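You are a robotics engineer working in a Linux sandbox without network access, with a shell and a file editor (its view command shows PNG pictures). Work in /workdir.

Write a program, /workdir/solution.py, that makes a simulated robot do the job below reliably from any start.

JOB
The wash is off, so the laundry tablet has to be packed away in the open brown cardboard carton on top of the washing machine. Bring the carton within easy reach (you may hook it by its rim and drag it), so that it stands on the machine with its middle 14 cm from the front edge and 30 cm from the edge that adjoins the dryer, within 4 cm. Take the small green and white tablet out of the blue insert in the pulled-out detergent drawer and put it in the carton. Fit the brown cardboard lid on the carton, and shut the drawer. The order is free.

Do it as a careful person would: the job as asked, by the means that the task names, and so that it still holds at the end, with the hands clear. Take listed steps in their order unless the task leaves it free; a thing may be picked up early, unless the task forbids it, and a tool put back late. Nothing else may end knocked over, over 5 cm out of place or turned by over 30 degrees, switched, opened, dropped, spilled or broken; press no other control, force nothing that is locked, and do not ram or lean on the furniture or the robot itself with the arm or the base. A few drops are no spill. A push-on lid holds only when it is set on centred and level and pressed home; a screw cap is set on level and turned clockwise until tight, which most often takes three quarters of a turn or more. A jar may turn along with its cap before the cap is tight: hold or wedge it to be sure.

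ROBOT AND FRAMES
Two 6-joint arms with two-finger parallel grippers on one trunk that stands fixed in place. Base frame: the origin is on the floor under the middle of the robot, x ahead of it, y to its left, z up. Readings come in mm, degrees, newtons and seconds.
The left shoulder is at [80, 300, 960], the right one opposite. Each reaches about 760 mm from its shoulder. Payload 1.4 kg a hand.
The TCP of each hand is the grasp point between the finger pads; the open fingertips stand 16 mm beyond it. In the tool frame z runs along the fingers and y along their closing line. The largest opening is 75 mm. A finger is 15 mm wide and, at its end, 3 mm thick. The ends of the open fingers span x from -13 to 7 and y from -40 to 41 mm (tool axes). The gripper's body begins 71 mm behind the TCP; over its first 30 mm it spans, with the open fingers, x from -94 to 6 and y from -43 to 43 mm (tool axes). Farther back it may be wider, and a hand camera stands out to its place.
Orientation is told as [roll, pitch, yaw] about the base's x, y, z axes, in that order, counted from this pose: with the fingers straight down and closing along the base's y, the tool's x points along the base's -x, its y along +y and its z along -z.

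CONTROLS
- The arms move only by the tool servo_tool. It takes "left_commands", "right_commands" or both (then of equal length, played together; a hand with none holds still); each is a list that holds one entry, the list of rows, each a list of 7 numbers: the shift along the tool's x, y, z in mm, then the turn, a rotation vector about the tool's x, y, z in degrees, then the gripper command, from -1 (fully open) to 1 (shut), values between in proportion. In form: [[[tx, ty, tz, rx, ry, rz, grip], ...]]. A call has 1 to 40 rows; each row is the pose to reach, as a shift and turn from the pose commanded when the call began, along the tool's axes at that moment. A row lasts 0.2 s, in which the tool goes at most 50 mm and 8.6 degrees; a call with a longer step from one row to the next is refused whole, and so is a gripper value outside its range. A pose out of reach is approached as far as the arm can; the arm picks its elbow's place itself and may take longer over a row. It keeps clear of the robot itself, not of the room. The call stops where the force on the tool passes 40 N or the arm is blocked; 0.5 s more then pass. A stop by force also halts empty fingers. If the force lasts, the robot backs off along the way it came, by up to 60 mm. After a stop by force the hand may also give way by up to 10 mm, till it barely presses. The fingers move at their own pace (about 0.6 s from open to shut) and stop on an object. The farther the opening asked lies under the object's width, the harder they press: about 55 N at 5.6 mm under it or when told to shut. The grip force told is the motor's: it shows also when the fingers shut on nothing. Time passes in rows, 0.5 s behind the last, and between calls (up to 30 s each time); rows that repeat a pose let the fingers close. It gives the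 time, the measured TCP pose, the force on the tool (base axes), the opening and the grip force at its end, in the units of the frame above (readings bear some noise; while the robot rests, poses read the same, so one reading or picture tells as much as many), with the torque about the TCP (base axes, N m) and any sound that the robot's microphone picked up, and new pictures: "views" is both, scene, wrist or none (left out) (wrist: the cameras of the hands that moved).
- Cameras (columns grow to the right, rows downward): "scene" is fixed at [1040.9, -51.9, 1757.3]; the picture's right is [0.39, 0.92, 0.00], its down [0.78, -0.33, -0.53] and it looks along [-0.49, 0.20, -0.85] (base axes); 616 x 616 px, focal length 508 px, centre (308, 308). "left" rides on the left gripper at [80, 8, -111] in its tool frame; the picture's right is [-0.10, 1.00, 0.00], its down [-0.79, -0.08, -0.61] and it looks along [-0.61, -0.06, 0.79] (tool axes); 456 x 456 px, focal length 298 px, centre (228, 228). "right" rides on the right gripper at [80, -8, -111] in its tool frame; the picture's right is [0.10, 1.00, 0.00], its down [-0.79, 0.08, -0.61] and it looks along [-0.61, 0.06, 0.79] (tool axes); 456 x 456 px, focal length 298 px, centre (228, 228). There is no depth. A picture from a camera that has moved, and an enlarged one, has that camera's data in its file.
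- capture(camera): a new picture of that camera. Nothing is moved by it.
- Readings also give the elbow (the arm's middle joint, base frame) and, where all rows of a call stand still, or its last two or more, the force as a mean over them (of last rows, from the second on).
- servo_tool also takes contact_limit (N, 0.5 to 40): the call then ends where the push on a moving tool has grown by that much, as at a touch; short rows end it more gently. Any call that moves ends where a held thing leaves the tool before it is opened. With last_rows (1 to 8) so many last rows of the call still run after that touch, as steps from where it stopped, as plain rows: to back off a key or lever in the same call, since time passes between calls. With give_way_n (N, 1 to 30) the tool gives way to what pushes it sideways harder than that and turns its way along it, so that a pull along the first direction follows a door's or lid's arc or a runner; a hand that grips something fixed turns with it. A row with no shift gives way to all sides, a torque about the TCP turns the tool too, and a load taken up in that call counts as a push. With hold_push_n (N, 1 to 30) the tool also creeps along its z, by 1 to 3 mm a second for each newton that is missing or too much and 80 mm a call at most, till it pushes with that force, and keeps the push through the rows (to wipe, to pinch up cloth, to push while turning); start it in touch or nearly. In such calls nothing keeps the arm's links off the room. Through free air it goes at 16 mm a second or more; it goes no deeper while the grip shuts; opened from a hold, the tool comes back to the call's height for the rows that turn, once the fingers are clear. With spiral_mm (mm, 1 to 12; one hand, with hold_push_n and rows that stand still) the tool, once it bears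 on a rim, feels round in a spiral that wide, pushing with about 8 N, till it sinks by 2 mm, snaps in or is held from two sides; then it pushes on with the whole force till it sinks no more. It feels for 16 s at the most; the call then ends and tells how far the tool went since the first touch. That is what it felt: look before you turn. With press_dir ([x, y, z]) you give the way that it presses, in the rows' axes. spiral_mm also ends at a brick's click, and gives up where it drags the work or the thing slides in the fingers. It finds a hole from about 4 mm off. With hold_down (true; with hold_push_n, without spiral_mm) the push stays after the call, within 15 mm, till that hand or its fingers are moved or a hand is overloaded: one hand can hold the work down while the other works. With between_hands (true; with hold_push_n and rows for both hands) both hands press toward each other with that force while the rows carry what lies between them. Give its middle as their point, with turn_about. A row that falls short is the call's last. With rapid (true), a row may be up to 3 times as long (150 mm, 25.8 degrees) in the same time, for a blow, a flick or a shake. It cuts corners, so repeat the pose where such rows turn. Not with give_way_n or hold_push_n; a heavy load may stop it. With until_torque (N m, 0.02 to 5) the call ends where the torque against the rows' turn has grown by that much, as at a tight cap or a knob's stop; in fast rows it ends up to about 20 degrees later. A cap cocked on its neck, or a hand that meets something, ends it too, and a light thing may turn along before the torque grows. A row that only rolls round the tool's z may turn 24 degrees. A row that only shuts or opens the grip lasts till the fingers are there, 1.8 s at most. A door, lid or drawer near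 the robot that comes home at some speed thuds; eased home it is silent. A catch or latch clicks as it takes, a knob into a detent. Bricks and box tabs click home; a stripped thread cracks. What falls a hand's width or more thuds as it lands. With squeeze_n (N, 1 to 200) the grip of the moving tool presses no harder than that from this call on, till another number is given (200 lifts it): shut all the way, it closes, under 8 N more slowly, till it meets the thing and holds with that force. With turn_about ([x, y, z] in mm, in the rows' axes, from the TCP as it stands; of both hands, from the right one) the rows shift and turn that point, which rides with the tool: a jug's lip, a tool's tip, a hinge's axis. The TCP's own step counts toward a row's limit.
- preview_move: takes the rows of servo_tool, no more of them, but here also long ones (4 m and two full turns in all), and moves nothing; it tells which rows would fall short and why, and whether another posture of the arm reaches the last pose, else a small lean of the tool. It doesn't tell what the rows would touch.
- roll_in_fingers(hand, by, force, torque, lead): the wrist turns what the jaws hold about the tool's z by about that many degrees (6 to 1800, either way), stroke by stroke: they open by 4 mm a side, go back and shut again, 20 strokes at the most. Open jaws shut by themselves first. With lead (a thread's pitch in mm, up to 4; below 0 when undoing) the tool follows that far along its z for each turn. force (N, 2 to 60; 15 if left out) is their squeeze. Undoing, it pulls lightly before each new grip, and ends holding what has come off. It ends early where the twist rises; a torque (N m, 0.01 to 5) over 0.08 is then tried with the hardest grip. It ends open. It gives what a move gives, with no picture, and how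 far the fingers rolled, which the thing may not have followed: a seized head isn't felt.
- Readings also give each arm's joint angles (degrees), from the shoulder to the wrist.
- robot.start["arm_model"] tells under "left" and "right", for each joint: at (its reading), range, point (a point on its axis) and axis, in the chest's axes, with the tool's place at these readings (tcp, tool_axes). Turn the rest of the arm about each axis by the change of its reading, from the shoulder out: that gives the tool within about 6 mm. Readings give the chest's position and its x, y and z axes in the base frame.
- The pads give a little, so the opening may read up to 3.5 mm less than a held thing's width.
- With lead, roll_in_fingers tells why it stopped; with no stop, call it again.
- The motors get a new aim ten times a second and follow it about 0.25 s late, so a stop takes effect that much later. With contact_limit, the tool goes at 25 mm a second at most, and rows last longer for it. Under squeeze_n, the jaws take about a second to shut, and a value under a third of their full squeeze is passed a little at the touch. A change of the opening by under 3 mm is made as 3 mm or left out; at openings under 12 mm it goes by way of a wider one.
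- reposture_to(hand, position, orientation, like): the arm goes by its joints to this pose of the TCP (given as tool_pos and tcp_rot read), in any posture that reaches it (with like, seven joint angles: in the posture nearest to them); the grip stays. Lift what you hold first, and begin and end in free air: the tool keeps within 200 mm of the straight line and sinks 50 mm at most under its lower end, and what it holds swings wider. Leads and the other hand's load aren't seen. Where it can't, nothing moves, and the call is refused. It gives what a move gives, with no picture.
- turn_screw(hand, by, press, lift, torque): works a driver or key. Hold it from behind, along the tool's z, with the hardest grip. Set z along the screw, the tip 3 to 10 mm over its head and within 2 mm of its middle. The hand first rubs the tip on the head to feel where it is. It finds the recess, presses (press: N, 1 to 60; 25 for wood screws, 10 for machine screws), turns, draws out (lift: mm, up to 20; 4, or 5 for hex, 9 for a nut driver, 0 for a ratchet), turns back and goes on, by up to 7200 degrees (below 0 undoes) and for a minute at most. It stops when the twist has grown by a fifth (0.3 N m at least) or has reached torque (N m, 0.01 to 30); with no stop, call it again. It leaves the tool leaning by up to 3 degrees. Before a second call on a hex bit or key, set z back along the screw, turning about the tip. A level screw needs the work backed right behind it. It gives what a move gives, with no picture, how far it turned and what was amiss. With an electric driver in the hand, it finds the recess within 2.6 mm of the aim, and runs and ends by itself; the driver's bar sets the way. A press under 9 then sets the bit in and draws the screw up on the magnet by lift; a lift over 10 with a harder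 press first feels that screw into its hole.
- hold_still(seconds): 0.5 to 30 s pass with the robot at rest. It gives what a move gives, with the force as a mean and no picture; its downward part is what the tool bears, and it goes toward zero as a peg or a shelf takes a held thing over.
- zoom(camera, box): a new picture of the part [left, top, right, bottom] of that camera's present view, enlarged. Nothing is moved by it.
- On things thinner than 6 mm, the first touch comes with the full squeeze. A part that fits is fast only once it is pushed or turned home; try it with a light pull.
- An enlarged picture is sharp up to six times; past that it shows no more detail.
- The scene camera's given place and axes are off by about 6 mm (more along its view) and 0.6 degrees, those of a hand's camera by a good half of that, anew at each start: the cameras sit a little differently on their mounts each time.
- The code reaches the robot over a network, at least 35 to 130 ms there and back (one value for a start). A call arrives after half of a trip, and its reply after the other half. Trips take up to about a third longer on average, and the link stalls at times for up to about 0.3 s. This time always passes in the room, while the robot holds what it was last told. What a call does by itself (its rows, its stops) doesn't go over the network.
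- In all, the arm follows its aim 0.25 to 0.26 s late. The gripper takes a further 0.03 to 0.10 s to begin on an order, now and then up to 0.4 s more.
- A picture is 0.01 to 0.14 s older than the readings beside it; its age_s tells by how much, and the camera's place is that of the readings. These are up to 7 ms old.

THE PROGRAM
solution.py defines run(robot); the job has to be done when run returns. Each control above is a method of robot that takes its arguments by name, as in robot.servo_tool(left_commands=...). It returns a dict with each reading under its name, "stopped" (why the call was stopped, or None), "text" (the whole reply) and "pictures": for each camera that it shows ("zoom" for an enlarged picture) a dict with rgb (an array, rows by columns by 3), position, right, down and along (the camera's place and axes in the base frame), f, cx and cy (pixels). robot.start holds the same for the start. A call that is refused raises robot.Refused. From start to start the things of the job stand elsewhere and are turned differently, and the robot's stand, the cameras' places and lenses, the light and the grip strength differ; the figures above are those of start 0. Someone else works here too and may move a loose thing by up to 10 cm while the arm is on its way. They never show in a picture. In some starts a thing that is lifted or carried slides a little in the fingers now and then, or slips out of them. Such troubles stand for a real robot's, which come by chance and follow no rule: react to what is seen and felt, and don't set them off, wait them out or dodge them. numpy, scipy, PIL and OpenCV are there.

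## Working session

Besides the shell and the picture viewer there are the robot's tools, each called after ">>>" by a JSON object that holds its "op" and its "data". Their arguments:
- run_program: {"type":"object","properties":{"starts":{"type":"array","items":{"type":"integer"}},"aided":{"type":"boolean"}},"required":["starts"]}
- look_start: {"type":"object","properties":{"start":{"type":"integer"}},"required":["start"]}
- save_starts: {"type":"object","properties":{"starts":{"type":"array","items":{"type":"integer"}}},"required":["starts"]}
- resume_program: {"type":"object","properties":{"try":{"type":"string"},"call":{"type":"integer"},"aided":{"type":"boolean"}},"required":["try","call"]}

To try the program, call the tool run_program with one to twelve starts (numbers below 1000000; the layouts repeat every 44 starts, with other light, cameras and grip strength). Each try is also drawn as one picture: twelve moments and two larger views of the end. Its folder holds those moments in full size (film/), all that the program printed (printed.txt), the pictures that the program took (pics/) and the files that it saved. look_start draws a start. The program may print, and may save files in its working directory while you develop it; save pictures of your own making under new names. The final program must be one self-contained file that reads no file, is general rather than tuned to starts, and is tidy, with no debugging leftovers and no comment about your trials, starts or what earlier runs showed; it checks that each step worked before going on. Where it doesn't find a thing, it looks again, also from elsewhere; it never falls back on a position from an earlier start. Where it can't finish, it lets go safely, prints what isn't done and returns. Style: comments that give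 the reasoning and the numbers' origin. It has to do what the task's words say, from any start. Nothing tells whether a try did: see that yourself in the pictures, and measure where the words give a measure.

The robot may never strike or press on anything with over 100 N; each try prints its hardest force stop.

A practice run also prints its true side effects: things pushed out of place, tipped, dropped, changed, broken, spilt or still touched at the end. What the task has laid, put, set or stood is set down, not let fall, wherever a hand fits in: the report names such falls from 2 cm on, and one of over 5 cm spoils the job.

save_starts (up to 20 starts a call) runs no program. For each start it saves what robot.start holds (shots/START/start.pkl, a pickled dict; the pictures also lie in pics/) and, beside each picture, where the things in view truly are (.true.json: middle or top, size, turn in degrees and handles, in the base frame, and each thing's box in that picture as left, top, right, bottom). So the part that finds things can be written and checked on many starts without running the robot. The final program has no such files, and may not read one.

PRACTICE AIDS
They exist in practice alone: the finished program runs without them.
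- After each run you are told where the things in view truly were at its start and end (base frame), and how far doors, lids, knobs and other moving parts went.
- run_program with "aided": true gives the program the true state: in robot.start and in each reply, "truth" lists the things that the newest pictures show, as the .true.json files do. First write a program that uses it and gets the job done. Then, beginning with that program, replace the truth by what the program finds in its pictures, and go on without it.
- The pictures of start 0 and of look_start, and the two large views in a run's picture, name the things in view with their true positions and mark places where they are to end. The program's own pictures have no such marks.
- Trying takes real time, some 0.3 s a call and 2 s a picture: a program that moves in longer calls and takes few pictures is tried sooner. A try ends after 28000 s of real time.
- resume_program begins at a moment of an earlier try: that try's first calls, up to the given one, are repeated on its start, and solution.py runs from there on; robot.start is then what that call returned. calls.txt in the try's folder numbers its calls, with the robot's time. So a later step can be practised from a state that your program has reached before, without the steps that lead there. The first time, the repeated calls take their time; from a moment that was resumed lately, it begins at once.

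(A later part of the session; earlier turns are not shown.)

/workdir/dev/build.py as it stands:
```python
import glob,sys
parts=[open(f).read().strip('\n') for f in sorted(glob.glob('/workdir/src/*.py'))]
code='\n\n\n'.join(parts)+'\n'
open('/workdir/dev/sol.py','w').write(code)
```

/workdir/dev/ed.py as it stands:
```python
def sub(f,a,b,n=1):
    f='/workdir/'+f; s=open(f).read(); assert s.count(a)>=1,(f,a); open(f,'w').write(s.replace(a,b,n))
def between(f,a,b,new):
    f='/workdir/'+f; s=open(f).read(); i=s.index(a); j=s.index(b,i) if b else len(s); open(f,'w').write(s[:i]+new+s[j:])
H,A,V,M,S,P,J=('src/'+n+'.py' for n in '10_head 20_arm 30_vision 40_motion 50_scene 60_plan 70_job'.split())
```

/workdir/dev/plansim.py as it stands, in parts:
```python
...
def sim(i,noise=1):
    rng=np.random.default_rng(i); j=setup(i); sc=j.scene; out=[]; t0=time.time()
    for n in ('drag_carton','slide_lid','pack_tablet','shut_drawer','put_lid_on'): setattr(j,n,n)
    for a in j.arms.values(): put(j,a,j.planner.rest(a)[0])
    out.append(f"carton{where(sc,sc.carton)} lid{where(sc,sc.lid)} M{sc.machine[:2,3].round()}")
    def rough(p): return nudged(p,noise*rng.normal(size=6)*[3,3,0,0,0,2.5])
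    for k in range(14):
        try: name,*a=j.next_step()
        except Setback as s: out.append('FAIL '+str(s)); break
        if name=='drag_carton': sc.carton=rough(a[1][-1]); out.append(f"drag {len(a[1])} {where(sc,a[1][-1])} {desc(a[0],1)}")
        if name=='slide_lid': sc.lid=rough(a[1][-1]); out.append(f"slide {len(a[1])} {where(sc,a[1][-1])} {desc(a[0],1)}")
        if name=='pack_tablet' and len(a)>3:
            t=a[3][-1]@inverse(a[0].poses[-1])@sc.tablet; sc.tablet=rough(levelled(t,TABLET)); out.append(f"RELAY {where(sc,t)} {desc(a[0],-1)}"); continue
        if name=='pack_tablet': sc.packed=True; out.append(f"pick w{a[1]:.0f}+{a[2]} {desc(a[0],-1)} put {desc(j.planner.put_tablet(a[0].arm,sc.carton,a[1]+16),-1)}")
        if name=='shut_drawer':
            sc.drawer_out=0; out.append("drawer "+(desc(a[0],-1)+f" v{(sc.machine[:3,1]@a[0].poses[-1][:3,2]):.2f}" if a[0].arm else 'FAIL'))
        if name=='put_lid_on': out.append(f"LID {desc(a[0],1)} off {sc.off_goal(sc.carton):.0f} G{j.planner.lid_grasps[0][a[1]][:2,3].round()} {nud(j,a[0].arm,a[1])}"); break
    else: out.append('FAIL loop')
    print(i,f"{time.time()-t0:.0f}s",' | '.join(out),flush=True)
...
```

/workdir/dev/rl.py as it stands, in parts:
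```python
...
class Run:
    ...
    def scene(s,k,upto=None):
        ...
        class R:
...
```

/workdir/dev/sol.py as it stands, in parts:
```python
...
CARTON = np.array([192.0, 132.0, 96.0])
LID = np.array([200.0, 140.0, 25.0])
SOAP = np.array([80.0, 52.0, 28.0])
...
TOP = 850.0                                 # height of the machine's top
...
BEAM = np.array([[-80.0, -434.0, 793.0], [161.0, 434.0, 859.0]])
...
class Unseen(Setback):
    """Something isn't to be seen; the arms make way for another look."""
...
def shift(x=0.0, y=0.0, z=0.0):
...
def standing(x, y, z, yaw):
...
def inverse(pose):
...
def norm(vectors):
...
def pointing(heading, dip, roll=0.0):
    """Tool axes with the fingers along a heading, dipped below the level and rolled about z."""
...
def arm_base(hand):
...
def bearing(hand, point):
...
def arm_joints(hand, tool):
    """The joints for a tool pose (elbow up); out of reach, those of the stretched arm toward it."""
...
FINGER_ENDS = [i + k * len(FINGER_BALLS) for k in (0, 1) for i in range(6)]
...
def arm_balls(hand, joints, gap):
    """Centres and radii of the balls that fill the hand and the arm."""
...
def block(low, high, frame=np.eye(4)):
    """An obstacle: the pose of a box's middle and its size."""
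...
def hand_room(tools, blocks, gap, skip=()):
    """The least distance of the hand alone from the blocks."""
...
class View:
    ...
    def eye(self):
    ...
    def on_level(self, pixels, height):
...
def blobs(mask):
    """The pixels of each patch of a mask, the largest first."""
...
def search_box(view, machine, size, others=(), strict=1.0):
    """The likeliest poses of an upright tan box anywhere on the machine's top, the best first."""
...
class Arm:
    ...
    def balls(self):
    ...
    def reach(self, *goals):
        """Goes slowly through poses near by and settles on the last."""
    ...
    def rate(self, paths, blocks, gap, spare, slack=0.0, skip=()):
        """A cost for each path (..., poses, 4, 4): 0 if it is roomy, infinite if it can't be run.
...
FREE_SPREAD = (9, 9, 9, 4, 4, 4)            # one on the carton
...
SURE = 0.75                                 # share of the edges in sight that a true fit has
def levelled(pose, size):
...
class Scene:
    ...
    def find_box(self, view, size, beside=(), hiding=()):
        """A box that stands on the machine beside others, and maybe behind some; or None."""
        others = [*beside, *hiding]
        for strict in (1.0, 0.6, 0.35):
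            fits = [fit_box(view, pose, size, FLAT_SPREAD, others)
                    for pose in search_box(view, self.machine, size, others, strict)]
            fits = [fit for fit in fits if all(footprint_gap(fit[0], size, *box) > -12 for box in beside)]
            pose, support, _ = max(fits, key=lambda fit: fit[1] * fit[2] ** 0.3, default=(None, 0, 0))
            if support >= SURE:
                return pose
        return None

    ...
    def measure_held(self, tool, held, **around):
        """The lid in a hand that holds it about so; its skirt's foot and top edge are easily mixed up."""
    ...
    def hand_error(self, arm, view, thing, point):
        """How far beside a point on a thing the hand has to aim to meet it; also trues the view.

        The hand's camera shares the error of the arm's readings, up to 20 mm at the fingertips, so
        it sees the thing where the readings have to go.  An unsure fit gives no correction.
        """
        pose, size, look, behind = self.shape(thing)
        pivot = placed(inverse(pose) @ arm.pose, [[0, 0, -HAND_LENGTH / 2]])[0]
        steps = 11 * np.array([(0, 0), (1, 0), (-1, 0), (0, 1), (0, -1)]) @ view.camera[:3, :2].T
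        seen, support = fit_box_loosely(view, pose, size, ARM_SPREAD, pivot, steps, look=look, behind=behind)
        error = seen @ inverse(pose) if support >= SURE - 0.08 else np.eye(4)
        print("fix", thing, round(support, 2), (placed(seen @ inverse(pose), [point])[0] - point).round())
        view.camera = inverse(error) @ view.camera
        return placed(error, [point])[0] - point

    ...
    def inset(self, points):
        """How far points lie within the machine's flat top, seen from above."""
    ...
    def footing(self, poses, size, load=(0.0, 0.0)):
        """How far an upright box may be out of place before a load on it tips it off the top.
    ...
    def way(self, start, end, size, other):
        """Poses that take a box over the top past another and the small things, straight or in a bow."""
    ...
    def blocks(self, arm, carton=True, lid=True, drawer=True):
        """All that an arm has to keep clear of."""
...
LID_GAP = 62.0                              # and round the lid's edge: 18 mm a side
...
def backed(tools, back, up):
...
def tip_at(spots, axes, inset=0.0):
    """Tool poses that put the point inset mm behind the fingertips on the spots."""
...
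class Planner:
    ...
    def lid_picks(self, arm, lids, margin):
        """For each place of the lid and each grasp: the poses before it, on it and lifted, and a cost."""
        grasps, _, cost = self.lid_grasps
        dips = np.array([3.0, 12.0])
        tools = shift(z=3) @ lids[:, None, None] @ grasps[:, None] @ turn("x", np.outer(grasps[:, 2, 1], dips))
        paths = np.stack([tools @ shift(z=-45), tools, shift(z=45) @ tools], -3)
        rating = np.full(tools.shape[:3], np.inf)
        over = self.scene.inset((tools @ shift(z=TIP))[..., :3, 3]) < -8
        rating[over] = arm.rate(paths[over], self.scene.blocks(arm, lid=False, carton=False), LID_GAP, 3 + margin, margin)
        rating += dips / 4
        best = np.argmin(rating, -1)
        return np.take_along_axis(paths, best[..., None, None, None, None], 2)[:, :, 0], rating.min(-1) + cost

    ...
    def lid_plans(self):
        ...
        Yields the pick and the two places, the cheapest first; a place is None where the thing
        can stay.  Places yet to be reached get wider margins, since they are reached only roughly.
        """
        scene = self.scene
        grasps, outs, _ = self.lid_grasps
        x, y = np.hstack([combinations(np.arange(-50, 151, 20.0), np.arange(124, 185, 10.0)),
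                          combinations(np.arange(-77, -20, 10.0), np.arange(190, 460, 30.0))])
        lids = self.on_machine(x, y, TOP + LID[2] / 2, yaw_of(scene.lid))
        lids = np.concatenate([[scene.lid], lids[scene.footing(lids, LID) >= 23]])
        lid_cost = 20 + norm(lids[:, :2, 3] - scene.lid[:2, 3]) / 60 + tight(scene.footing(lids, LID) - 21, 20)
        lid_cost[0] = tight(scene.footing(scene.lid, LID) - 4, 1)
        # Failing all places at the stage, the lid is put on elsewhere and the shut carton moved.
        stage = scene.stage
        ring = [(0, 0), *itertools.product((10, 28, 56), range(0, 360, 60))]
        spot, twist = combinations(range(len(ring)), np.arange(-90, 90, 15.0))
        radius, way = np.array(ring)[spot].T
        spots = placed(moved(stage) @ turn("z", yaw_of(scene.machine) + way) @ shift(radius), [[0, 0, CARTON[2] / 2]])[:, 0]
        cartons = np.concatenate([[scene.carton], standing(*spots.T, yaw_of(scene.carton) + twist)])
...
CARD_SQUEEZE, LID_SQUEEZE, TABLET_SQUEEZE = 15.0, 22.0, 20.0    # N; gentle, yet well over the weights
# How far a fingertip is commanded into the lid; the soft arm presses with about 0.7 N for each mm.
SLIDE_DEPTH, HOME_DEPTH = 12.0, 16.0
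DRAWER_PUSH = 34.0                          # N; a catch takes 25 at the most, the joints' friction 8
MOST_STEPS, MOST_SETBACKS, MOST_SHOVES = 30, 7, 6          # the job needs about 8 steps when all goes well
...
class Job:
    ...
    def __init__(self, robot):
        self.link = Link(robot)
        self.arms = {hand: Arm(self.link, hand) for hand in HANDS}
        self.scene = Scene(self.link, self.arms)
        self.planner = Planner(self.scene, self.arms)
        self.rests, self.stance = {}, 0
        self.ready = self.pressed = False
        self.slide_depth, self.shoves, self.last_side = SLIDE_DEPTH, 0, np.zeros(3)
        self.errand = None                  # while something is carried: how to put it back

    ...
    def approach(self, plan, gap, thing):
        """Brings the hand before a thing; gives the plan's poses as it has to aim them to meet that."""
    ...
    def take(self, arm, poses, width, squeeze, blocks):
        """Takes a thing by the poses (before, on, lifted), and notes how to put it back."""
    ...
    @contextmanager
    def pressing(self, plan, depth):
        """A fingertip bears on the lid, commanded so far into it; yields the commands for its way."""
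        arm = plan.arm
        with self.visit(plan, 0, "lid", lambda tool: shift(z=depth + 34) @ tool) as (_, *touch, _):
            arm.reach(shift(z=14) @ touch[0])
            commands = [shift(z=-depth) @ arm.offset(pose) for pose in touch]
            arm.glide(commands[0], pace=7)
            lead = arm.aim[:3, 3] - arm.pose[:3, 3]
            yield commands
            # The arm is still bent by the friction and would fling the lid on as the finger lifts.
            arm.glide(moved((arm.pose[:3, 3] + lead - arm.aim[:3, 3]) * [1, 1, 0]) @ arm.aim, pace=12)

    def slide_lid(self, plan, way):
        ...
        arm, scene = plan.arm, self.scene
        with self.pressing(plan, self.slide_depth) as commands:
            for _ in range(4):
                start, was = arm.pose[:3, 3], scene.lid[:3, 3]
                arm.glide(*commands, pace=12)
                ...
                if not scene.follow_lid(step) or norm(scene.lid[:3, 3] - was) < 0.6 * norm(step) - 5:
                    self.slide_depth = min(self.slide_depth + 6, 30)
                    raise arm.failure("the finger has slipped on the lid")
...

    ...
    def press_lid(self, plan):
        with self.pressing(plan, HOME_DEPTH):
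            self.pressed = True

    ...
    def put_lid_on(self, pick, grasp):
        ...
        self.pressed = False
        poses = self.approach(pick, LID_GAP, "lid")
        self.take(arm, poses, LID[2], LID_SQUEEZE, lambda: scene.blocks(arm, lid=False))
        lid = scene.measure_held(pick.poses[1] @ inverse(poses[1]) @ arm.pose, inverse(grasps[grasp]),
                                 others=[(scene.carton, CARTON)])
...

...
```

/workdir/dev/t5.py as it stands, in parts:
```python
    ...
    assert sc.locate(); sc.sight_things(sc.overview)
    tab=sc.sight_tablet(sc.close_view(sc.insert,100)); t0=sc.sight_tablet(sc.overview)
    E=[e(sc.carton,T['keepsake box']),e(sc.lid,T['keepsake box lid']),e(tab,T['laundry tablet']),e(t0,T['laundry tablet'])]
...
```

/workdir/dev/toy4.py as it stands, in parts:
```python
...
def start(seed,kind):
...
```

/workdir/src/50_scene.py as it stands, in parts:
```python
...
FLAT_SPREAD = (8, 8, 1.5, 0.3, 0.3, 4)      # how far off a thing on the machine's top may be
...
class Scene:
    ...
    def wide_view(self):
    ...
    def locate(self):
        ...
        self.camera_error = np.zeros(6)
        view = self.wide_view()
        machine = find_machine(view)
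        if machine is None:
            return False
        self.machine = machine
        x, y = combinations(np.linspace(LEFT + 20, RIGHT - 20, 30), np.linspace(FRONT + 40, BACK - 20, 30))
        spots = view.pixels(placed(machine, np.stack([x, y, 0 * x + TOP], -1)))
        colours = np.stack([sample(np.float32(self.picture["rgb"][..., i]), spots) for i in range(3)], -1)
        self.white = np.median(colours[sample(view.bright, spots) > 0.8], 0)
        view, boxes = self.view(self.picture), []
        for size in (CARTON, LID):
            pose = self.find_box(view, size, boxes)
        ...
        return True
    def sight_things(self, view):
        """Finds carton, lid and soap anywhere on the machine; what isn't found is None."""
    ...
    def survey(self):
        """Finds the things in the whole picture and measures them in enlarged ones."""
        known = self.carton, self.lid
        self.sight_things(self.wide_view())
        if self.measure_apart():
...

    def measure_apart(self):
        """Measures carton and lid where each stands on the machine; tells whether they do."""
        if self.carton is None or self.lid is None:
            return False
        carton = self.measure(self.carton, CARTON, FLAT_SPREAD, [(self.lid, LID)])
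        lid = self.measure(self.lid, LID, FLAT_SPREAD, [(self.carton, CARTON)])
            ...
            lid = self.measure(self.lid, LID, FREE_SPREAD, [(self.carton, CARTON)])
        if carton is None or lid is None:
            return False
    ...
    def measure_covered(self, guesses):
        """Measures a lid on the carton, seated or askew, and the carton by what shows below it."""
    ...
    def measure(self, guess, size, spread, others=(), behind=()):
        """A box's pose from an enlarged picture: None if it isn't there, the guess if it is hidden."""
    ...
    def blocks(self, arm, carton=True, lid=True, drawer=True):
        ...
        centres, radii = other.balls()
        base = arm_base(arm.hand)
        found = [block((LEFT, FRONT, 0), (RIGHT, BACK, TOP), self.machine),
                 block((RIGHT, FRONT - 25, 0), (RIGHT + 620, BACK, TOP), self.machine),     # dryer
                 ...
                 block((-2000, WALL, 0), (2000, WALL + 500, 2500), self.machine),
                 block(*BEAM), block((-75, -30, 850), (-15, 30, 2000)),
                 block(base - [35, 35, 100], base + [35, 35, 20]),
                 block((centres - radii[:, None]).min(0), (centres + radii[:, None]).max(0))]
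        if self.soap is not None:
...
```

```bash
cd /workdir/dev; cat > t17.py <<'EOF'
from rl import *
r=Run('025_start38'); sc=r.scene(129); L,R=sc.arms['left'],sc.arms['right']
n,k,rep=r.log[130]; rows=np.array(k['right_commands'][0])
prev=r.log[129][2]
sc.link.readings=prev; start=R.pose
cl,rl_=L.balls(); print('left joints',arm_joints('left',L.pose).round()); print((cl-rl_[:,None]).min(0),(cl+rl_[:,None]).max(0))
for i,row in enumerate(rows,1):
    st=np.eye(4); st[:3,3]=row[:3]; st[:3,:3]=Rotation.from_rotvec(row[3:6],degrees=True).as_matrix(); p=start@st
    c,rad=arm_balls('right',arm_joints('right',p),62)
    d=norm(c[:,None]-cl)-rad[:,None]-rl_; b=norm(c-[80,300,960])-rad
    if i>17: print(i,p[:3,3].round(),arm_joints('right',p).round(),'balls',d.min().round(),np.unravel_index(d.argmin(),d.shape),'shoulder',b.min().round(),b.argmin(),c[b.argmin()].round())
print(rep['text'][-700:])
EOF
OMP_NUM_THREADS=1 python3 t17.py; ls ../runs/025_start38/pics | tail -5
```

```text
left joints [ -0. -30. 105.  69.  -0.   0.]
[-109.79  242.31 1029.44] [ 316.92  358.31 1356.89]
18 [ 448.   54. 1013.] [ 48.  14. 106.   1. -30.  69.] balls 171.0 (np.int64(36), np.int64(13)) shoulder 295.0 36 [ 304.   89. 1020.]
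19 [ 435.   86. 1002.] [ 51.  17. 106.  -4. -32.  74.] balls 145.0 (np.int64(36), np.int64(12)) shoulder 264.0 36 [ 291.  120. 1011.]
20 [420. 116. 992.] [ 55.  20. 106.  -8. -34.  79.] balls 123.0 (np.int64(36), np.int64(12)) shoulder 232.0 36 [ 276.  149. 1002.]
21 [401. 145. 981.] [ 59.  23. 107. -13. -36.  83.] balls 109.0 (np.int64(36), np.int64(12)) shoulder 200.0 36 [257. 176. 994.]
22 [380. 171. 970.] [ 63.  26. 107. -18. -39.  88.] balls 104.0 (np.int64(36), np.int64(12)) shoulder 168.0 36 [236. 200. 986.]
23 [356. 195. 959.] [ 66.  30. 107. -22. -41.  92.] balls 98.0 (np.int64(8), np.int64(12)) shoulder 136.0 36 [212. 221. 978.]
24 [330. 216. 948.] [ 70.  33. 107. -27. -43.  97.] balls 87.0 (np.int64(8), np.int64(12)) shoulder 103.0 36 [186. 239. 971.]
25 [302. 233. 937.] [ 74.  36. 107. -32. -45. 101.] balls 89.0 (np.int64(8), np.int64(12)) shoulder 72.0 36 [158. 253. 964.]
26 [272. 248. 926.] [ 78.  39. 108. -36. -47. 106.] balls 102.0 (np.int64(8), np.int64(12)) shoulder 42.0 36 [128. 264. 957.]
27 [242. 259. 915.] [ 82.  42. 108. -41. -49. 110.] balls 88.0 (np.int64(36), np.int64(44)) shoulder 18.0 36 [ 98. 270. 950.]
28 [242. 259. 915.] [ 82.  42. 108. -41. -49. 110.] balls 88.0 (np.int64(36), np.int64(44)) shoulder 18.0 36 [ 98. 270. 950.]
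29 [260. 260. 896.] [ 80.  47. 105. -42. -50. 108.] balls 117.0 (np.int64(36), np.int64(44)) shoulder 35.0 36 [116. 278. 926.]
30 [278. 260. 875.] [ 79.  51. 102. -44. -52. 106.] balls 132.0 (np.int64(37), np.int64(44)) shoulder 63.0 36 [134. 285. 901.]
31 [278. 260. 875.] [ 79.  51. 102. -44. -52. 106.] balls 132.0 (np.int64(37), np.int64(44)) shoulder 63.0 36 [134. 285. 901.]
69.5, 89.6, -0.1]
left_elbow: [-52.1, 300.0, 1188.0]
right_tool_pos: [286.4, 241.1, 934.0]
right_tcp_rot: [75.9, 0.1, -62.1]
right_wrist_force: [1.0, -4.0, 3.1]
right_wrist_torque: [0.03, 0.14, 0.74]
right_finger_gap: 62.0
right_grip_force: 0.0
right_joint angles: [76.2, 37.8, 0.0, 107.7, -34.7, 136.4, 105.4]
right_elbow: [102.9, -124.2, 1169.1]
right hand out of reach, approached as far as the arm can: row 26 (row 26: the arm would meet the other arm; short by 4.0 mm and 1.0 degrees)
right joints allow a turn about the tool's z of: [10.0, -80.0]
the left upper arm leant on something, up to 6 N
chest position: [-0.1, 0.1, 960.1]
chest axes: [[1.0, 0.0, 0.0], [0.0, 1.0, 0.0], [0.0, 0.0, 1.0]]
183_scene.png
184_zoom.json
184_zoom.png
185_zoom.json
185_zoom.png
```

View /workdir/runs/025_start38/film/09_193s.png

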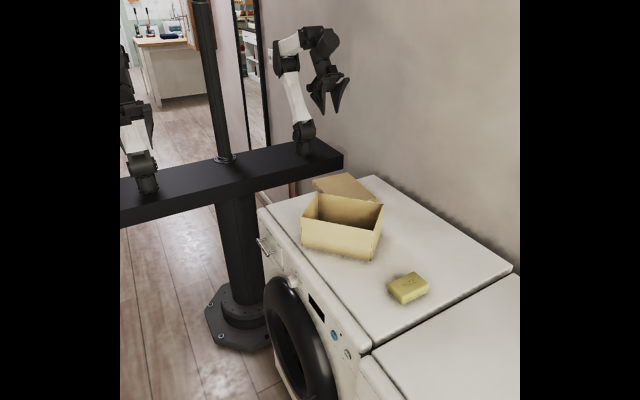

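```bash
cd /workdir/dev; cat > e1.py <<'EOF'
from ed import *
# obstacles
sub(S,'''        base = arm_base(arm.hand)
        found''','''        base, shoulder = arm_base(arm.hand), arm_base(other.hand)
        found''')
sub(S,'''                 block(*BEAM), block((-75, -30, 850), (-15, 30, 2000)),
                 block(base - [35, 35, 100], base + [35, 35, 20]),
''','''                 block(BEAM[0] - 12, BEAM[1] + 12),         # the robot itself keeps this far from it
                 block((-75, -30, 850), (-15, 30, 2000)),
                 block(base - [35, 35, 100], base + [35, 35, 20]),
                 block(shoulder - [60, 60, 100], shoulder + [80, 60, 110]),
''')
# survey
between(S,'''        known = self.carton, self.lid
        self.sight_things(self.wide_view())''','''    def measure_apart''','''        view = self.wide_view()
        known = [] if self.carton is None else [self.carton]

        def on_top():
            return self.measure_covered(search_box(view, self.machine, CARTON, strict=0.6)[:2] + known)

        # What held before is tried first, since a shut carton may pass for an open one.
        if not any(attempt() for attempt in (self.measure_apart, on_top)[::-1 if self.covered else 1]):
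            raise Unseen("the carton and the lid aren't both to be seen")

''')
between(S,'''        if self.carton is None or self.lid is None:
            return False
        carton = self.measure''','''        if carton is None or lid is None:''','''        carton, lid = self.sight_boxes(self.overview)
        if carton is None or lid is None:
            return False
        carton, lid = self.measure(carton, CARTON, FLAT_SPREAD, [(lid, LID)]), (
            self.measure(lid, LID, FLAT_SPREAD, [(carton, CARTON)]))
''')
EOF
sed -n '/def sight_things/,/def measure_covered/p' ../src/50_scene.py; grep -n "sight_things" ../src/*.py *.py
```

```text
    def sight_things(self, view):
        """Finds carton, lid and soap anywhere on the machine; what isn't found is None."""
        self.carton = self.find_box(view, CARTON)
        self.lid = self.find_box(view, LID, [] if self.carton is None else [(self.carton, CARTON)])
        self.soap = None
        for patch in blobs(cv2.GaussianBlur(view.lime, (0, 0), 1.5) > 0.09):
            spots = view.on_level(patch, TOP + 0.7 * SOAP[2])
            (x, y), (length, width), yaw = cv2.minAreaRect(np.float32(spots[:, :2]))
            if 1200 < length * width < 12000 and self.inset(np.array([x, y, TOP])) > -100:
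                self.soap = standing(x, y, TOP + SOAP[2] / 2, yaw), np.array([length, width, SOAP[2]])
                break

    def survey(self):
        """Finds the things in the whole picture and measures them in enlarged ones."""
        known = self.carton, self.lid
        self.sight_things(self.wide_view())
        if self.measure_apart():
            return
        self.carton, self.lid = known
        guesses = search_box(self.overview, self.machine, CARTON, strict=0.6)[:2]
        if not self.measure_covered(guesses + [pose for pose in known[:1] if pose is not None]):
            raise Unseen("the carton and the lid aren't both to be seen")

    def measure_apart(self):
        """Measures carton and lid where each stands on the machine; tells whether they do."""
        if self.carton is None or self.lid is None:
            return False
        carton = self.measure(self.carton, CARTON, FLAT_SPREAD, [(self.lid, LID)])
        lid = self.measure(self.lid, LID, FLAT_SPREAD, [(self.carton, CARTON)])
        if lid is None:                     # it may have tipped over an edge
            lid = self.measure(self.lid, LID, FREE_SPREAD, [(self.carton, CARTON)])
        if carton is None or lid is None:
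            return False
        self.carton, self.lid = levelled(carton, CARTON), levelled(lid, LID)
        return True

    def measure_covered(self, guesses):
../src/50_scene.py:104:    def sight_things(self, view):
../src/50_scene.py:119:        self.sight_things(self.wide_view())
../src/70_job.py:162:            scene.sight_things(scene.overview)
e1.py:15:        self.sight_things(self.wide_view())''','''    def measure_apart''','''        view = self.wide_view()
fake.py:18:        assert sc.locate(); sc.sight_things(sc.overview)
sol.py:935:    def sight_things(self, view):
sol.py:950:        self.sight_things(self.wide_view())
sol.py:1765:            scene.sight_things(scene.overview)
t16.py:5:sc.sight_things(v)
t5.py:5:    assert sc.locate(); sc.sight_things(sc.overview)
```

```bash
cd /workdir/dev; cat > e1.py <<'EOF'
from ed import *
sub(S,'''        base = arm_base(arm.hand)
        found''','''        base, shoulder = arm_base(arm.hand), arm_base(other.hand)
        found''')
sub(S,'''                 block(*BEAM), block((-75, -30, 850), (-15, 30, 2000)),
                 block(base - [35, 35, 100], base + [35, 35, 20]),
''','''                 block(BEAM[0] - 12, BEAM[1] + 12),         # the robot itself keeps this far from it
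                 block((-75, -30, 850), (-15, 30, 2000)),
                 block(base - [35, 35, 100], base + [35, 35, 20]),
                 block(shoulder - [60, 60, 100], shoulder + [80, 60, 110]),
''')
between(S,'    def sight_things','    def measure_covered','''    def sight_boxes(self):
        """Carton and lid, anywhere on the machine's top; None for one that isn't found."""
        carton = self.find_box(self.overview, CARTON)
        return carton, self.find_box(self.overview, LID, [] if carton is None else [(carton, CARTON)])

    def sight_soap(self):
        """Notes the soap, to keep clear of it; out of sight, it stays where it was seen."""
        for patch in blobs(cv2.GaussianBlur(self.overview.lime, (0, 0), 1.5) > 0.09):
            spots = self.overview.on_level(patch, TOP + 0.7 * SOAP[2])
            (x, y), (length, width), yaw = cv2.minAreaRect(np.float32(spots[:, :2]))
            if 1200 < length * width < 12000 and self.inset(np.array([x, y, TOP])) > -100:
                self.soap = standing(x, y, TOP + SOAP[2] / 2, yaw), np.array([length, width, SOAP[2]])
                break

    def survey(self):
        """Finds the things in the whole picture and measures them in enlarged ones."""
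        self.wide_view()
        self.sight_soap()
        # What held before is tried first, since a shut carton may pass for an open one.
        attempts = (self.find_covered, self.find_apart) if self.covered else (self.find_apart, self.find_covered)
        if not any(attempt() for attempt in attempts):
            raise Unseen("the carton and the lid aren't both to be seen")

    def find_apart(self):
        """Measures carton and lid where each stands on the machine; tells whether they do."""
        rough_carton, rough_lid = self.sight_boxes()
        if rough_carton is None or rough_lid is None:
            return False
        carton = self.measure(rough_carton, CARTON, FLAT_SPREAD, [(rough_lid, LID)])
        lid = self.measure(rough_lid, LID, FLAT_SPREAD, [(rough_carton, CARTON)])
        if lid is None:                     # it may have tipped over an edge
            lid = self.measure(rough_lid, LID, FREE_SPREAD, [(rough_carton, CARTON)])
        if carton is None or lid is None:
            return False
        self.carton, self.lid = levelled(carton, CARTON), levelled(lid, LID)
        return True

    def find_covered(self):
        guesses = search_box(self.overview, self.machine, CARTON, strict=0.6)[:2]
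        return self.measure_covered(guesses + ([] if self.carton is None else [self.carton]))

''')
sub(J,'''            scene.sight_things(scene.overview)
''','''            scene.carton, scene.lid = scene.sight_boxes()
            scene.sight_soap()
''')
sub(S,'''            fits = [fit for fit in fits if all(''','''            fits = [fit for fit in fits if fit[2] > 0.3 and all(''')
sub(S,'error = seen @ inverse(pose) if support >= SURE - 0.08 else np.eye(4)','error = seen @ inverse(pose) if support > 0.5 else np.eye(4)')
# the lid's pick
sub(P,'''"""For each place of the lid and each grasp: the poses before it, on it and lifted, and a cost."""''',
 '''"""For each place of the lid and each grasp: the poses to look from, before it, on it and lifted,
        and a cost.  Till the hand's camera has looked, the lower finger stays above the machine."""''')
sub(P,'''paths = np.stack([tools @ shift(z=-45), tools, shift(z=45) @ tools], -3)''',
 '''paths = np.stack([backed(tools, 50, 50), backed(tools, 45, 0), tools, backed(tools, 0, 45)], -3)''')
sub(P,'''        rating[over] = arm.rate(paths[over], self.scene.blocks(arm, lid=False, carton=False), LID_GAP, 3 + margin, margin)
        rating += dips / 4''','''        blocks = self.scene.blocks(arm, lid=False, carton=False)
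        rating[over] = 2 * arm.rate(paths[over], blocks, LID_GAP, 3 + margin, margin)
        rating += dips / 4''')
sub(P,'''        lids = np.concatenate([[scene.lid], lids[scene.footing(lids, LID) >= 23]])
''','''        # A slide of a few mm would be lost in the arm's softness.
        worthwhile = (scene.footing(lids, LID) >= 23) & (norm(lids[:, :2, 3] - scene.lid[:2, 3]) > 15)
        lids = np.concatenate([[scene.lid], lids[worthwhile]])
''')
sub(J,'''        poses = self.approach(pick, LID_GAP, "lid")
        self.take(arm, poses, LID[2], LID_SQUEEZE, lambda: scene.blocks(arm, lid=False))
        lid = scene.measure_held(pick.poses[1] @ inverse(poses[1]) @ arm.pose''','''        look, *poses = self.approach(pick, LID_GAP, "lid")
        arm.reach(look)
        self.take(arm, poses, LID[2], LID_SQUEEZE, lambda: scene.blocks(arm, lid=False))
        lid = scene.measure_held(pick.poses[2] @ inverse(poses[1]) @ arm.pose''')
# pressing
sub(J,'''# How far a fingertip is commanded into the lid; the soft arm presses with about 0.7 N for each mm.
SLIDE_DEPTH, HOME_DEPTH = 12.0, 16.0
''','')
sub(J,'self.slide_depth, self.shoves, self.last_side = SLIDE_DEPTH, 0, np.zeros(3)','self.firmness, self.shoves, self.last_side = 0, 0, np.zeros(3)')
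sub(J,'''    def pressing(self, plan, depth):
        """A fingertip bears on the lid, commanded so far into it; yields the commands for its way."""
        arm = plan.arm
''','''    def pressing(self, plan, firmness):
        """A fingertip bears on the lid; yields the commands for its way.

        It is commanded into the lid for about 8 N, and firmness mm farther.  An upright hand presses
        with 1.1 N for each mm; a flat one is a lever on the soft wrist, and has 0.25 N.
        """
        arm = plan.arm
        depth = 7 + 26 * (1 - plan.poses[1, 2, 2] ** 2) + firmness
''')
sub(J,'''with self.pressing(plan, self.slide_depth) as commands:
            for _ in range(4):''','''with self.pressing(plan, self.firmness) as commands:
            for _ in range(6):''')
sub(J,'self.slide_depth = min(self.slide_depth + 6, 30)','self.firmness = min(self.firmness + 5, 15)')
sub(J,'with self.pressing(plan, HOME_DEPTH):','with self.pressing(plan, 5):')
EOF
python3 e1.py; python3 build.py; sed -i 's/assert sc.locate(); sc.sight_things(sc.overview)/assert sc.locate(); sc.carton,sc.lid=sc.sight_boxes(); sc.sight_soap()/' t5.py fake.py; sed -i 's/sc.close_view(sc.insert,100)/sc.close_view(sc.insert[:3,3],100)/' t5.py; sed -i 's/LID {desc(a\[0\],1)}/LID {desc(a[0],2)}/' plansim.py
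export OMP_NUM_THREADS=1; (python3 plansim.py 'range(0,44,2)' > /tmp/ps0.txt 2>&1 &) ; python3 plansim.py 'range(1,44,2)' > /tmp/ps1.txt 2>&1; sleep 20; cat /tmp/ps0.txt /tmp/ps1.txt | sort -n | awk -F'|' '{printf "%s |", substr($1,1,8); for(i=2;i<=NF;i++){ if($i ~ /LID|FAIL/) printf "%s",$i; else if ($i ~ /slide|drag/) {split($i,a," "); printf " %s%s",substr(a[1],1,2),a[3]} }; print ""}'
```

```text
0 2s car | dr(165,241,-14) dr(165,241,-88) sl(10,144,-89) LID r c6 dip12 q[-62, 54, 73] off 11 G[ 97. -19.] fit0 N0/inf/0/6
1 2s car | dr(165,240,66) sl(-67,370,-34) dr(165,240,-68) LID r c6 dip12 q[-43, 21, -95] off 16 G[-32. -67.] fit0 N0/5/2/inf
2 3s car | dr(-27,177,-67) dr(165,241,-64) sl(-57,370,-75) LID r c5 dip12 q[-40, -33, 98] off 16 G[31. 67.] fit0 N0/29/1/inf
3 3s car | sl(-37,430,73) dr(170,232,8) dr(170,232,7) LID r c23 dip12 q[-53, 20, -94] off 12 G[-97.  57.] fit10 N0/1/3/inf
4 3s car | dr(133,241,-65) dr(165,241,85) sl(-67,400,83) LID r c8 dip12 q[-53, 9, -92] off 16 G[ 97. -55.] fit0 N0/inf/0/6
5 3s car | sl(-40,190,-50) dr(190,229,24) sl(10,134,-50) dr(190,229,51) LID l c2 dip3 q[-57, 39, 88] off 16 G[97.  0.] fit2 N0/1/inf/7
6 2s car | dr(197,465,-19) sl(-77,430,13) dr(165,241,-46) LID r c23 dip12 q[-52, 15, -93] off 17 G[-59. -67.] fit1 N0/21/1/13
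7 2s car | dr(165,240,6) sl(-67,400,61) LID r c6 dip12 q[-43, 27, -96] off 14 G[-97.  21.] fit7 N0/1/5/inf
8 2s car | sl(-10,154,-78) dr(165,240,86) LID r c6 dip12 q[-53, 46, 77] off 17 G[97.  1.] fit0 N0/inf/0/7
9 3s car | dr(69,462,-8) sl(-57,310,-5) dr(165,238,-9) LID r c9 dip12 q[-48, 9, -92] off 16 G[85. 67.] fit0 N6/inf/0/6
10 2s ca | dr(165,240,56) sl(-67,400,74) LID r c7 dip12 q[-45, 21, -95] off 17 G[-97.  40.] fit0 N0/inf/0/16
11 3s ca | dr(197,304,43) sl(-67,400,13) dr(165,240,12) LID r c8 dip12 q[-47, 22, -95] off 12 G[85. 67.] fit1 N2/inf/0/3
12 2s ca | sl(-10,144,-76) dr(165,241,79) LID r c7 dip12 q[-62, 49, 76] off 16 G[-97.  -1.] fit2 N0/inf/0/9
13 3s ca | dr(202,416,-10) dr(101,466,-39) sl(-57,370,46) dr(165,242,-10) LID r c7 dip12 q[-61, 12, -93] off 9 G[-97.   2.] fit0 N0/0/4/inf
14 2s ca | sl(-20,170,-64) dr(190,229,-38) LID l c9 dip12 q[-45, -11, -88] off 14 G[ 97. -55.] fit0 N1/6/0/inf
15 2s ca | sl(-60,230,58) sl(-10,154,60) dr(190,229,87) LID l c3 dip3 q[-57, -44, 93] off 13 G[97. 19.] fit1 N0/0/inf/inf
16 2s ca | dr(134,466,2) sl(-57,310,44) dr(166,242,-14) LID r c11 dip12 q[-71, 33, -98] off 16 G[98. -2.] fit1 N1/0/6/inf
17 2s ca | dr(166,242,9) sl(-77,430,-84) dr(166,242,24) LID r c12 dip12 q[-61, 23, -95] off 22 G[-97.  55.] fit3 N0/6/1/inf
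18 2s ca | dr(165,236,-83) sl(-10,154,84) LID r c11 dip12 q[-62, 10, -92] off 16 G[-97.  38.] fit6 N7/inf/2/7
19 2s ca | dr(165,236,-33) dr(165,236,-67) sl(10,154,-73) LID r c10 dip12 q[-62, -12, 93] off 13 G[ 84. -67.] fit0 N0/10/5/inf
20 2s ca | dr(229,303,8) sl(-10,144,-80) dr(175,239,22) LID r c5 dip3 q[-70, 55, 86] off 7 G[-97.  -1.] fit0 N0/5/3/inf
21 2s ca | dr(261,367,-62) sl(10,134,-60) dr(179,215,-34) dr(175,239,-31) LID l c31 dip12 q[-53, 65, 63] off 7 G[ 87. -67.] fit9 N3/inf/2/11
22 3s ca | dr(165,236,35) dr(165,236,76) sl(-10,144,-86) LID r c5 dip12 q[-61, 18, -94] off 11 G[ 97. -19.] fit0 N3/inf/0/11
23 3s ca | dr(165,239,-88) sl(-37,340,45) dr(165,239,42) LID r c15 dip12 q[-45, 19, -94] off 16 G[ 98. -22.] fit1 N0/16/2/35
24 3s ca | dr(165,240,-62) dr(170,231,87) sl(10,154,-90) LID r c9 dip12 q[-63, 42, -101] off 13 G[97.  1.] fit0 N0/inf/0/6
25 2s ca | dr(197,240,-83) sl(-67,340,14) dr(165,240,-36) LID r c8 dip12 q[-56, 27, -96] off 11 G[85. 67.] fit0 N0/inf/1/15
26 3s ca | dr(-27,177,-33) sl(-67,400,71) dr(165,241,26) LID r c6 dip12 q[-54, 19, -94] off 11 G[-97.  39.] fit1 N0/18/1/inf
27 2s ca | sl(50,124,81) dr(221,239,-63) LID l c119 dip12 q[-76, 55, 72] off 44 G[ 86. -67.] fit5 N0/14/3/inf
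28 2s ca | dr(165,241,12) dr(175,241,74) sl(-10,154,-63) LID r c13 dip12 q[-58, 52, 74] off 4 G[ 98. -17.] fit9 N0/inf/1/9
29 1s ca | sl(-10,124,-77) dr(179,215,-37) LID l c75 dip12 q[-79, 54, 73] off 24 G[-88.  67.] fit5 N3/inf/1/12
30 2s ca | dr(165,241,44) sl(-27,400,-34) dr(165,241,-85) LID r c13 dip12 q[-47, 17, -94] off 13 G[62. 67.] fit0 N0/1/4/inf
31 2s ca | sl(-67,400,18) dr(165,240,-3) LID r c10 dip12 q[-48, 11, -92] off 12 G[84. 67.] fit2 N0/inf/0/5
32 2s ca | sl(-57,430,46) dr(166,242,37) LID r c12 dip12 q[-54, 23, -95] off 10 G[-98.   2.] fit3 N0/13/0/inf
33 2s ca | dr(165,241,42) sl(-57,400,79) LID r c25 dip12 q[-57, 25, -96] off 13 G[ 97. -57.] fit3 N0/11/1/22
34 2s ca | dr(165,239,-28) sl(-47,340,-5) LID r c18 dip12 q[-45, 34, -98] off 14 G[87. 67.] fit0 N0/inf/1/11
35 1s ca | dr(166,242,-78) sl(-47,430,-24) LID r c8 dip12 q[-49, 27, -96] off 18 G[-62. -67.] fit0 N0/1/2/inf
36 2s ca | dr(197,241,31) sl(-57,370,47) dr(165,241,31) LID r c18 dip12 q[-60, 27, -96] off 15 G[-98.   2.] fit3 N0/5/1/inf
37 2s ca | sl(-67,340,-33) dr(166,242,-90) LID r c8 dip12 q[-63, 31, -97] off 21 G[32. 67.] fit0 N0/1/6/inf
38 2s ca | dr(166,210,41) sl(-67,400,-6) dr(166,242,-75) LID r c6 dip12 q[-59, 24, -96] off 15 G[-60. -67.] fit3 N0/1/2/inf
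39 2s ca | sl(-67,370,84) dr(165,241,35) LID r c8 dip12 q[-61, 24, -95] off 15 G[ 97. -56.] fit1 N0/13/1/inf
40 3s ca | dr(133,241,42) sl(-67,340,-78) dr(165,241,84) LID r c6 dip12 q[-48, -37, 99] off 13 G[ 29. -67.] fit0 N0/0/6/inf
41 3s ca | dr(101,178,23) sl(-57,400,82) dr(165,242,26) LID r c10 dip12 q[-57, 32, -98] off 11 G[ 97. -56.] fit1 N0/10/0/inf
42 2s ca | dr(197,240,-51) sl(-67,340,-38) dr(165,240,-54) LID r c7 dip12 q[-49, 18, -94] off 15 G[-32. -67.] fit0 N0/15/1/inf
43 2s ca | dr(165,240,51) sl(-47,370,-22) dr(165,240,-67) LID r c6 dip12 q[-44, 15, -93] off 16 G[-61. -67.] fit0 N0/7/2/inf
```

```bash
cd /workdir/dev; cat > e1.py <<'EOF'
from ed import *
between(P,'''            axes = pointing(bearing(arm.hand, spots[:, len(way) // 2])''','''            blocks = scene.blocks(arm, lid=False, carton=not''','''            heading = bearing(arm.hand, spots[:, len(way) // 2]) + aside
            touch = tip_at(spots, pointing(heading, dip, roll)[:, None])
            paths = np.concatenate([shift(z=40) @ touch[:, :1], touch, shift(z=30) @ touch[:, -1:]], 1)
            bent = tip_at(spots[:, 0], pointing(heading, dip - 6, roll))        # the wrist gives as it presses
            above = hand_room(bent, [(way[0], LID)], 0, FINGER_ENDS)
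''')
EOF
python3 e1.py; python3 build.py; OMP_NUM_THREADS=1 python3 plansim.py '[14,5,15,21,27,29]' | cut -c1-330;  (OMP_NUM_THREADS=1 python3 t5.py 0 > /tmp/t50.txt 2>&1 &) ; OMP_NUM_THREADS=1 python3 t5.py 1; sleep 10; cat /tmp/t50.txt
```

```text
14 2s carton(256,287,-23) lid(22,231,-64) M[593.  38.] | slide 11 (-20,170,-64) r c15 dip40 q[18, 3, -3] | pick w40+15 r c19 dip46 q[10, 10, -11] put r c10 dip58 q[40, -16, 72] | drawer l c2 dip10 q[-40, -38, -82] v0.97 | drag 11 (190,229,-38) r c2 dip51 q[34, 15, -19] | LID l c9 dip12 q[-45, -11, -88] off 14 G[ 97. -55.] fit0 N
5 3s carton(274,482,-6) lid(2,400,-50) M[593.  38.] | slide 11 (-40,190,-50) r c30 dip31 q[5, 5, -93] | drag 11 (190,229,24) r c3 dip27 q[14, -30, 17] | pick w40+15 r c19 dip46 q[10, 10, -11] put r c6 dip58 q[40, -9, 14] | drawer l c2 dip10 q[-40, -36, -23] v0.97 | slide 11 (10,134,-50) r c29 dip24 q[-4, -27, 13] | drag 11 (190,
15 2s carton(356,349,87) lid(18,194,58) M[593.  38.] | slide 11 (-60,230,58) r c26 dip31 q[-16, 5, 87] | pick w40+15 r c19 dip46 q[10, 10, -11] put r c9 dip52 q[29, 19, -71] | drawer l c2 dip10 q[-40, -36, -23] v0.97 | slide 11 (-10,154,60) r c25 dip31 q[0, 3, 88] | drag 11 (190,229,87) r c1 dip57 q[55, 28, -54] | LID l c3 dip3 
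21 2s carton(354,466,88) lid(78,343,-60) M[468. 315.] | drag 11 (261,367,-62) l c3 dip33 q[16, -10, 7] | pick w40+20 l c9 dip88 q[44, 1, -39] put l c7 dip52 q[30, 10, -14] | drawer r c12 dip0 q[-53, 40, 0] v0.77 | slide 11 (10,134,-60) l c1 dip78 q[50, -3, 16] | drag 11 (179,215,-34) l c2 dip51 q[33, 5, -7] | drag 11 (175,239,-3
27 1s carton(191,404,72) lid(-21,338,81) M[468. 315.] | pick w40+20 l c9 dip88 q[44, 1, -39] put l c3 dip58 q[36, -17, 29] | drawer r c12 dip0 q[-53, 40, 0] v0.77 | slide 11 (50,124,81) l c3 dip78 q[45, -5, 22] | drag 11 (221,239,-63) l c2 dip39 q[7, -22, 19] | LID l c119 dip12 q[-76, 55, 72] off 44 G[ 86. -67.] fit5 N0/14/3/inf
29 1s carton(252,467,68) lid(31,434,-77) M[468. 315.] | pick w40+20 l c9 dip88 q[44, 1, -39] put l c7 dip52 q[30, -9, 56] | drawer r c12 dip0 q[-53, 40, 0] v0.77 | slide 11 (-10,124,-77) l c4 dip78 q[49, -5, 24] | drag 11 (179,215,-37) l c11 dip21 q[-15, -38, 17] | LID l c75 dip12 q[-79, 54, 73] off 24 G[-88.  67.] fit5 N3/inf/1
   3 strict 1 misses
49 [ -3. -12.  -0.] [-2. -9.  0.] [-2. -5. -2.] [-2. -4.  0.]
   12 strict 1 misses
58 [-5. -8.  0.] [-3. -4. -0.] [-2. -1.  0.] [-3. -1.  4.]
```

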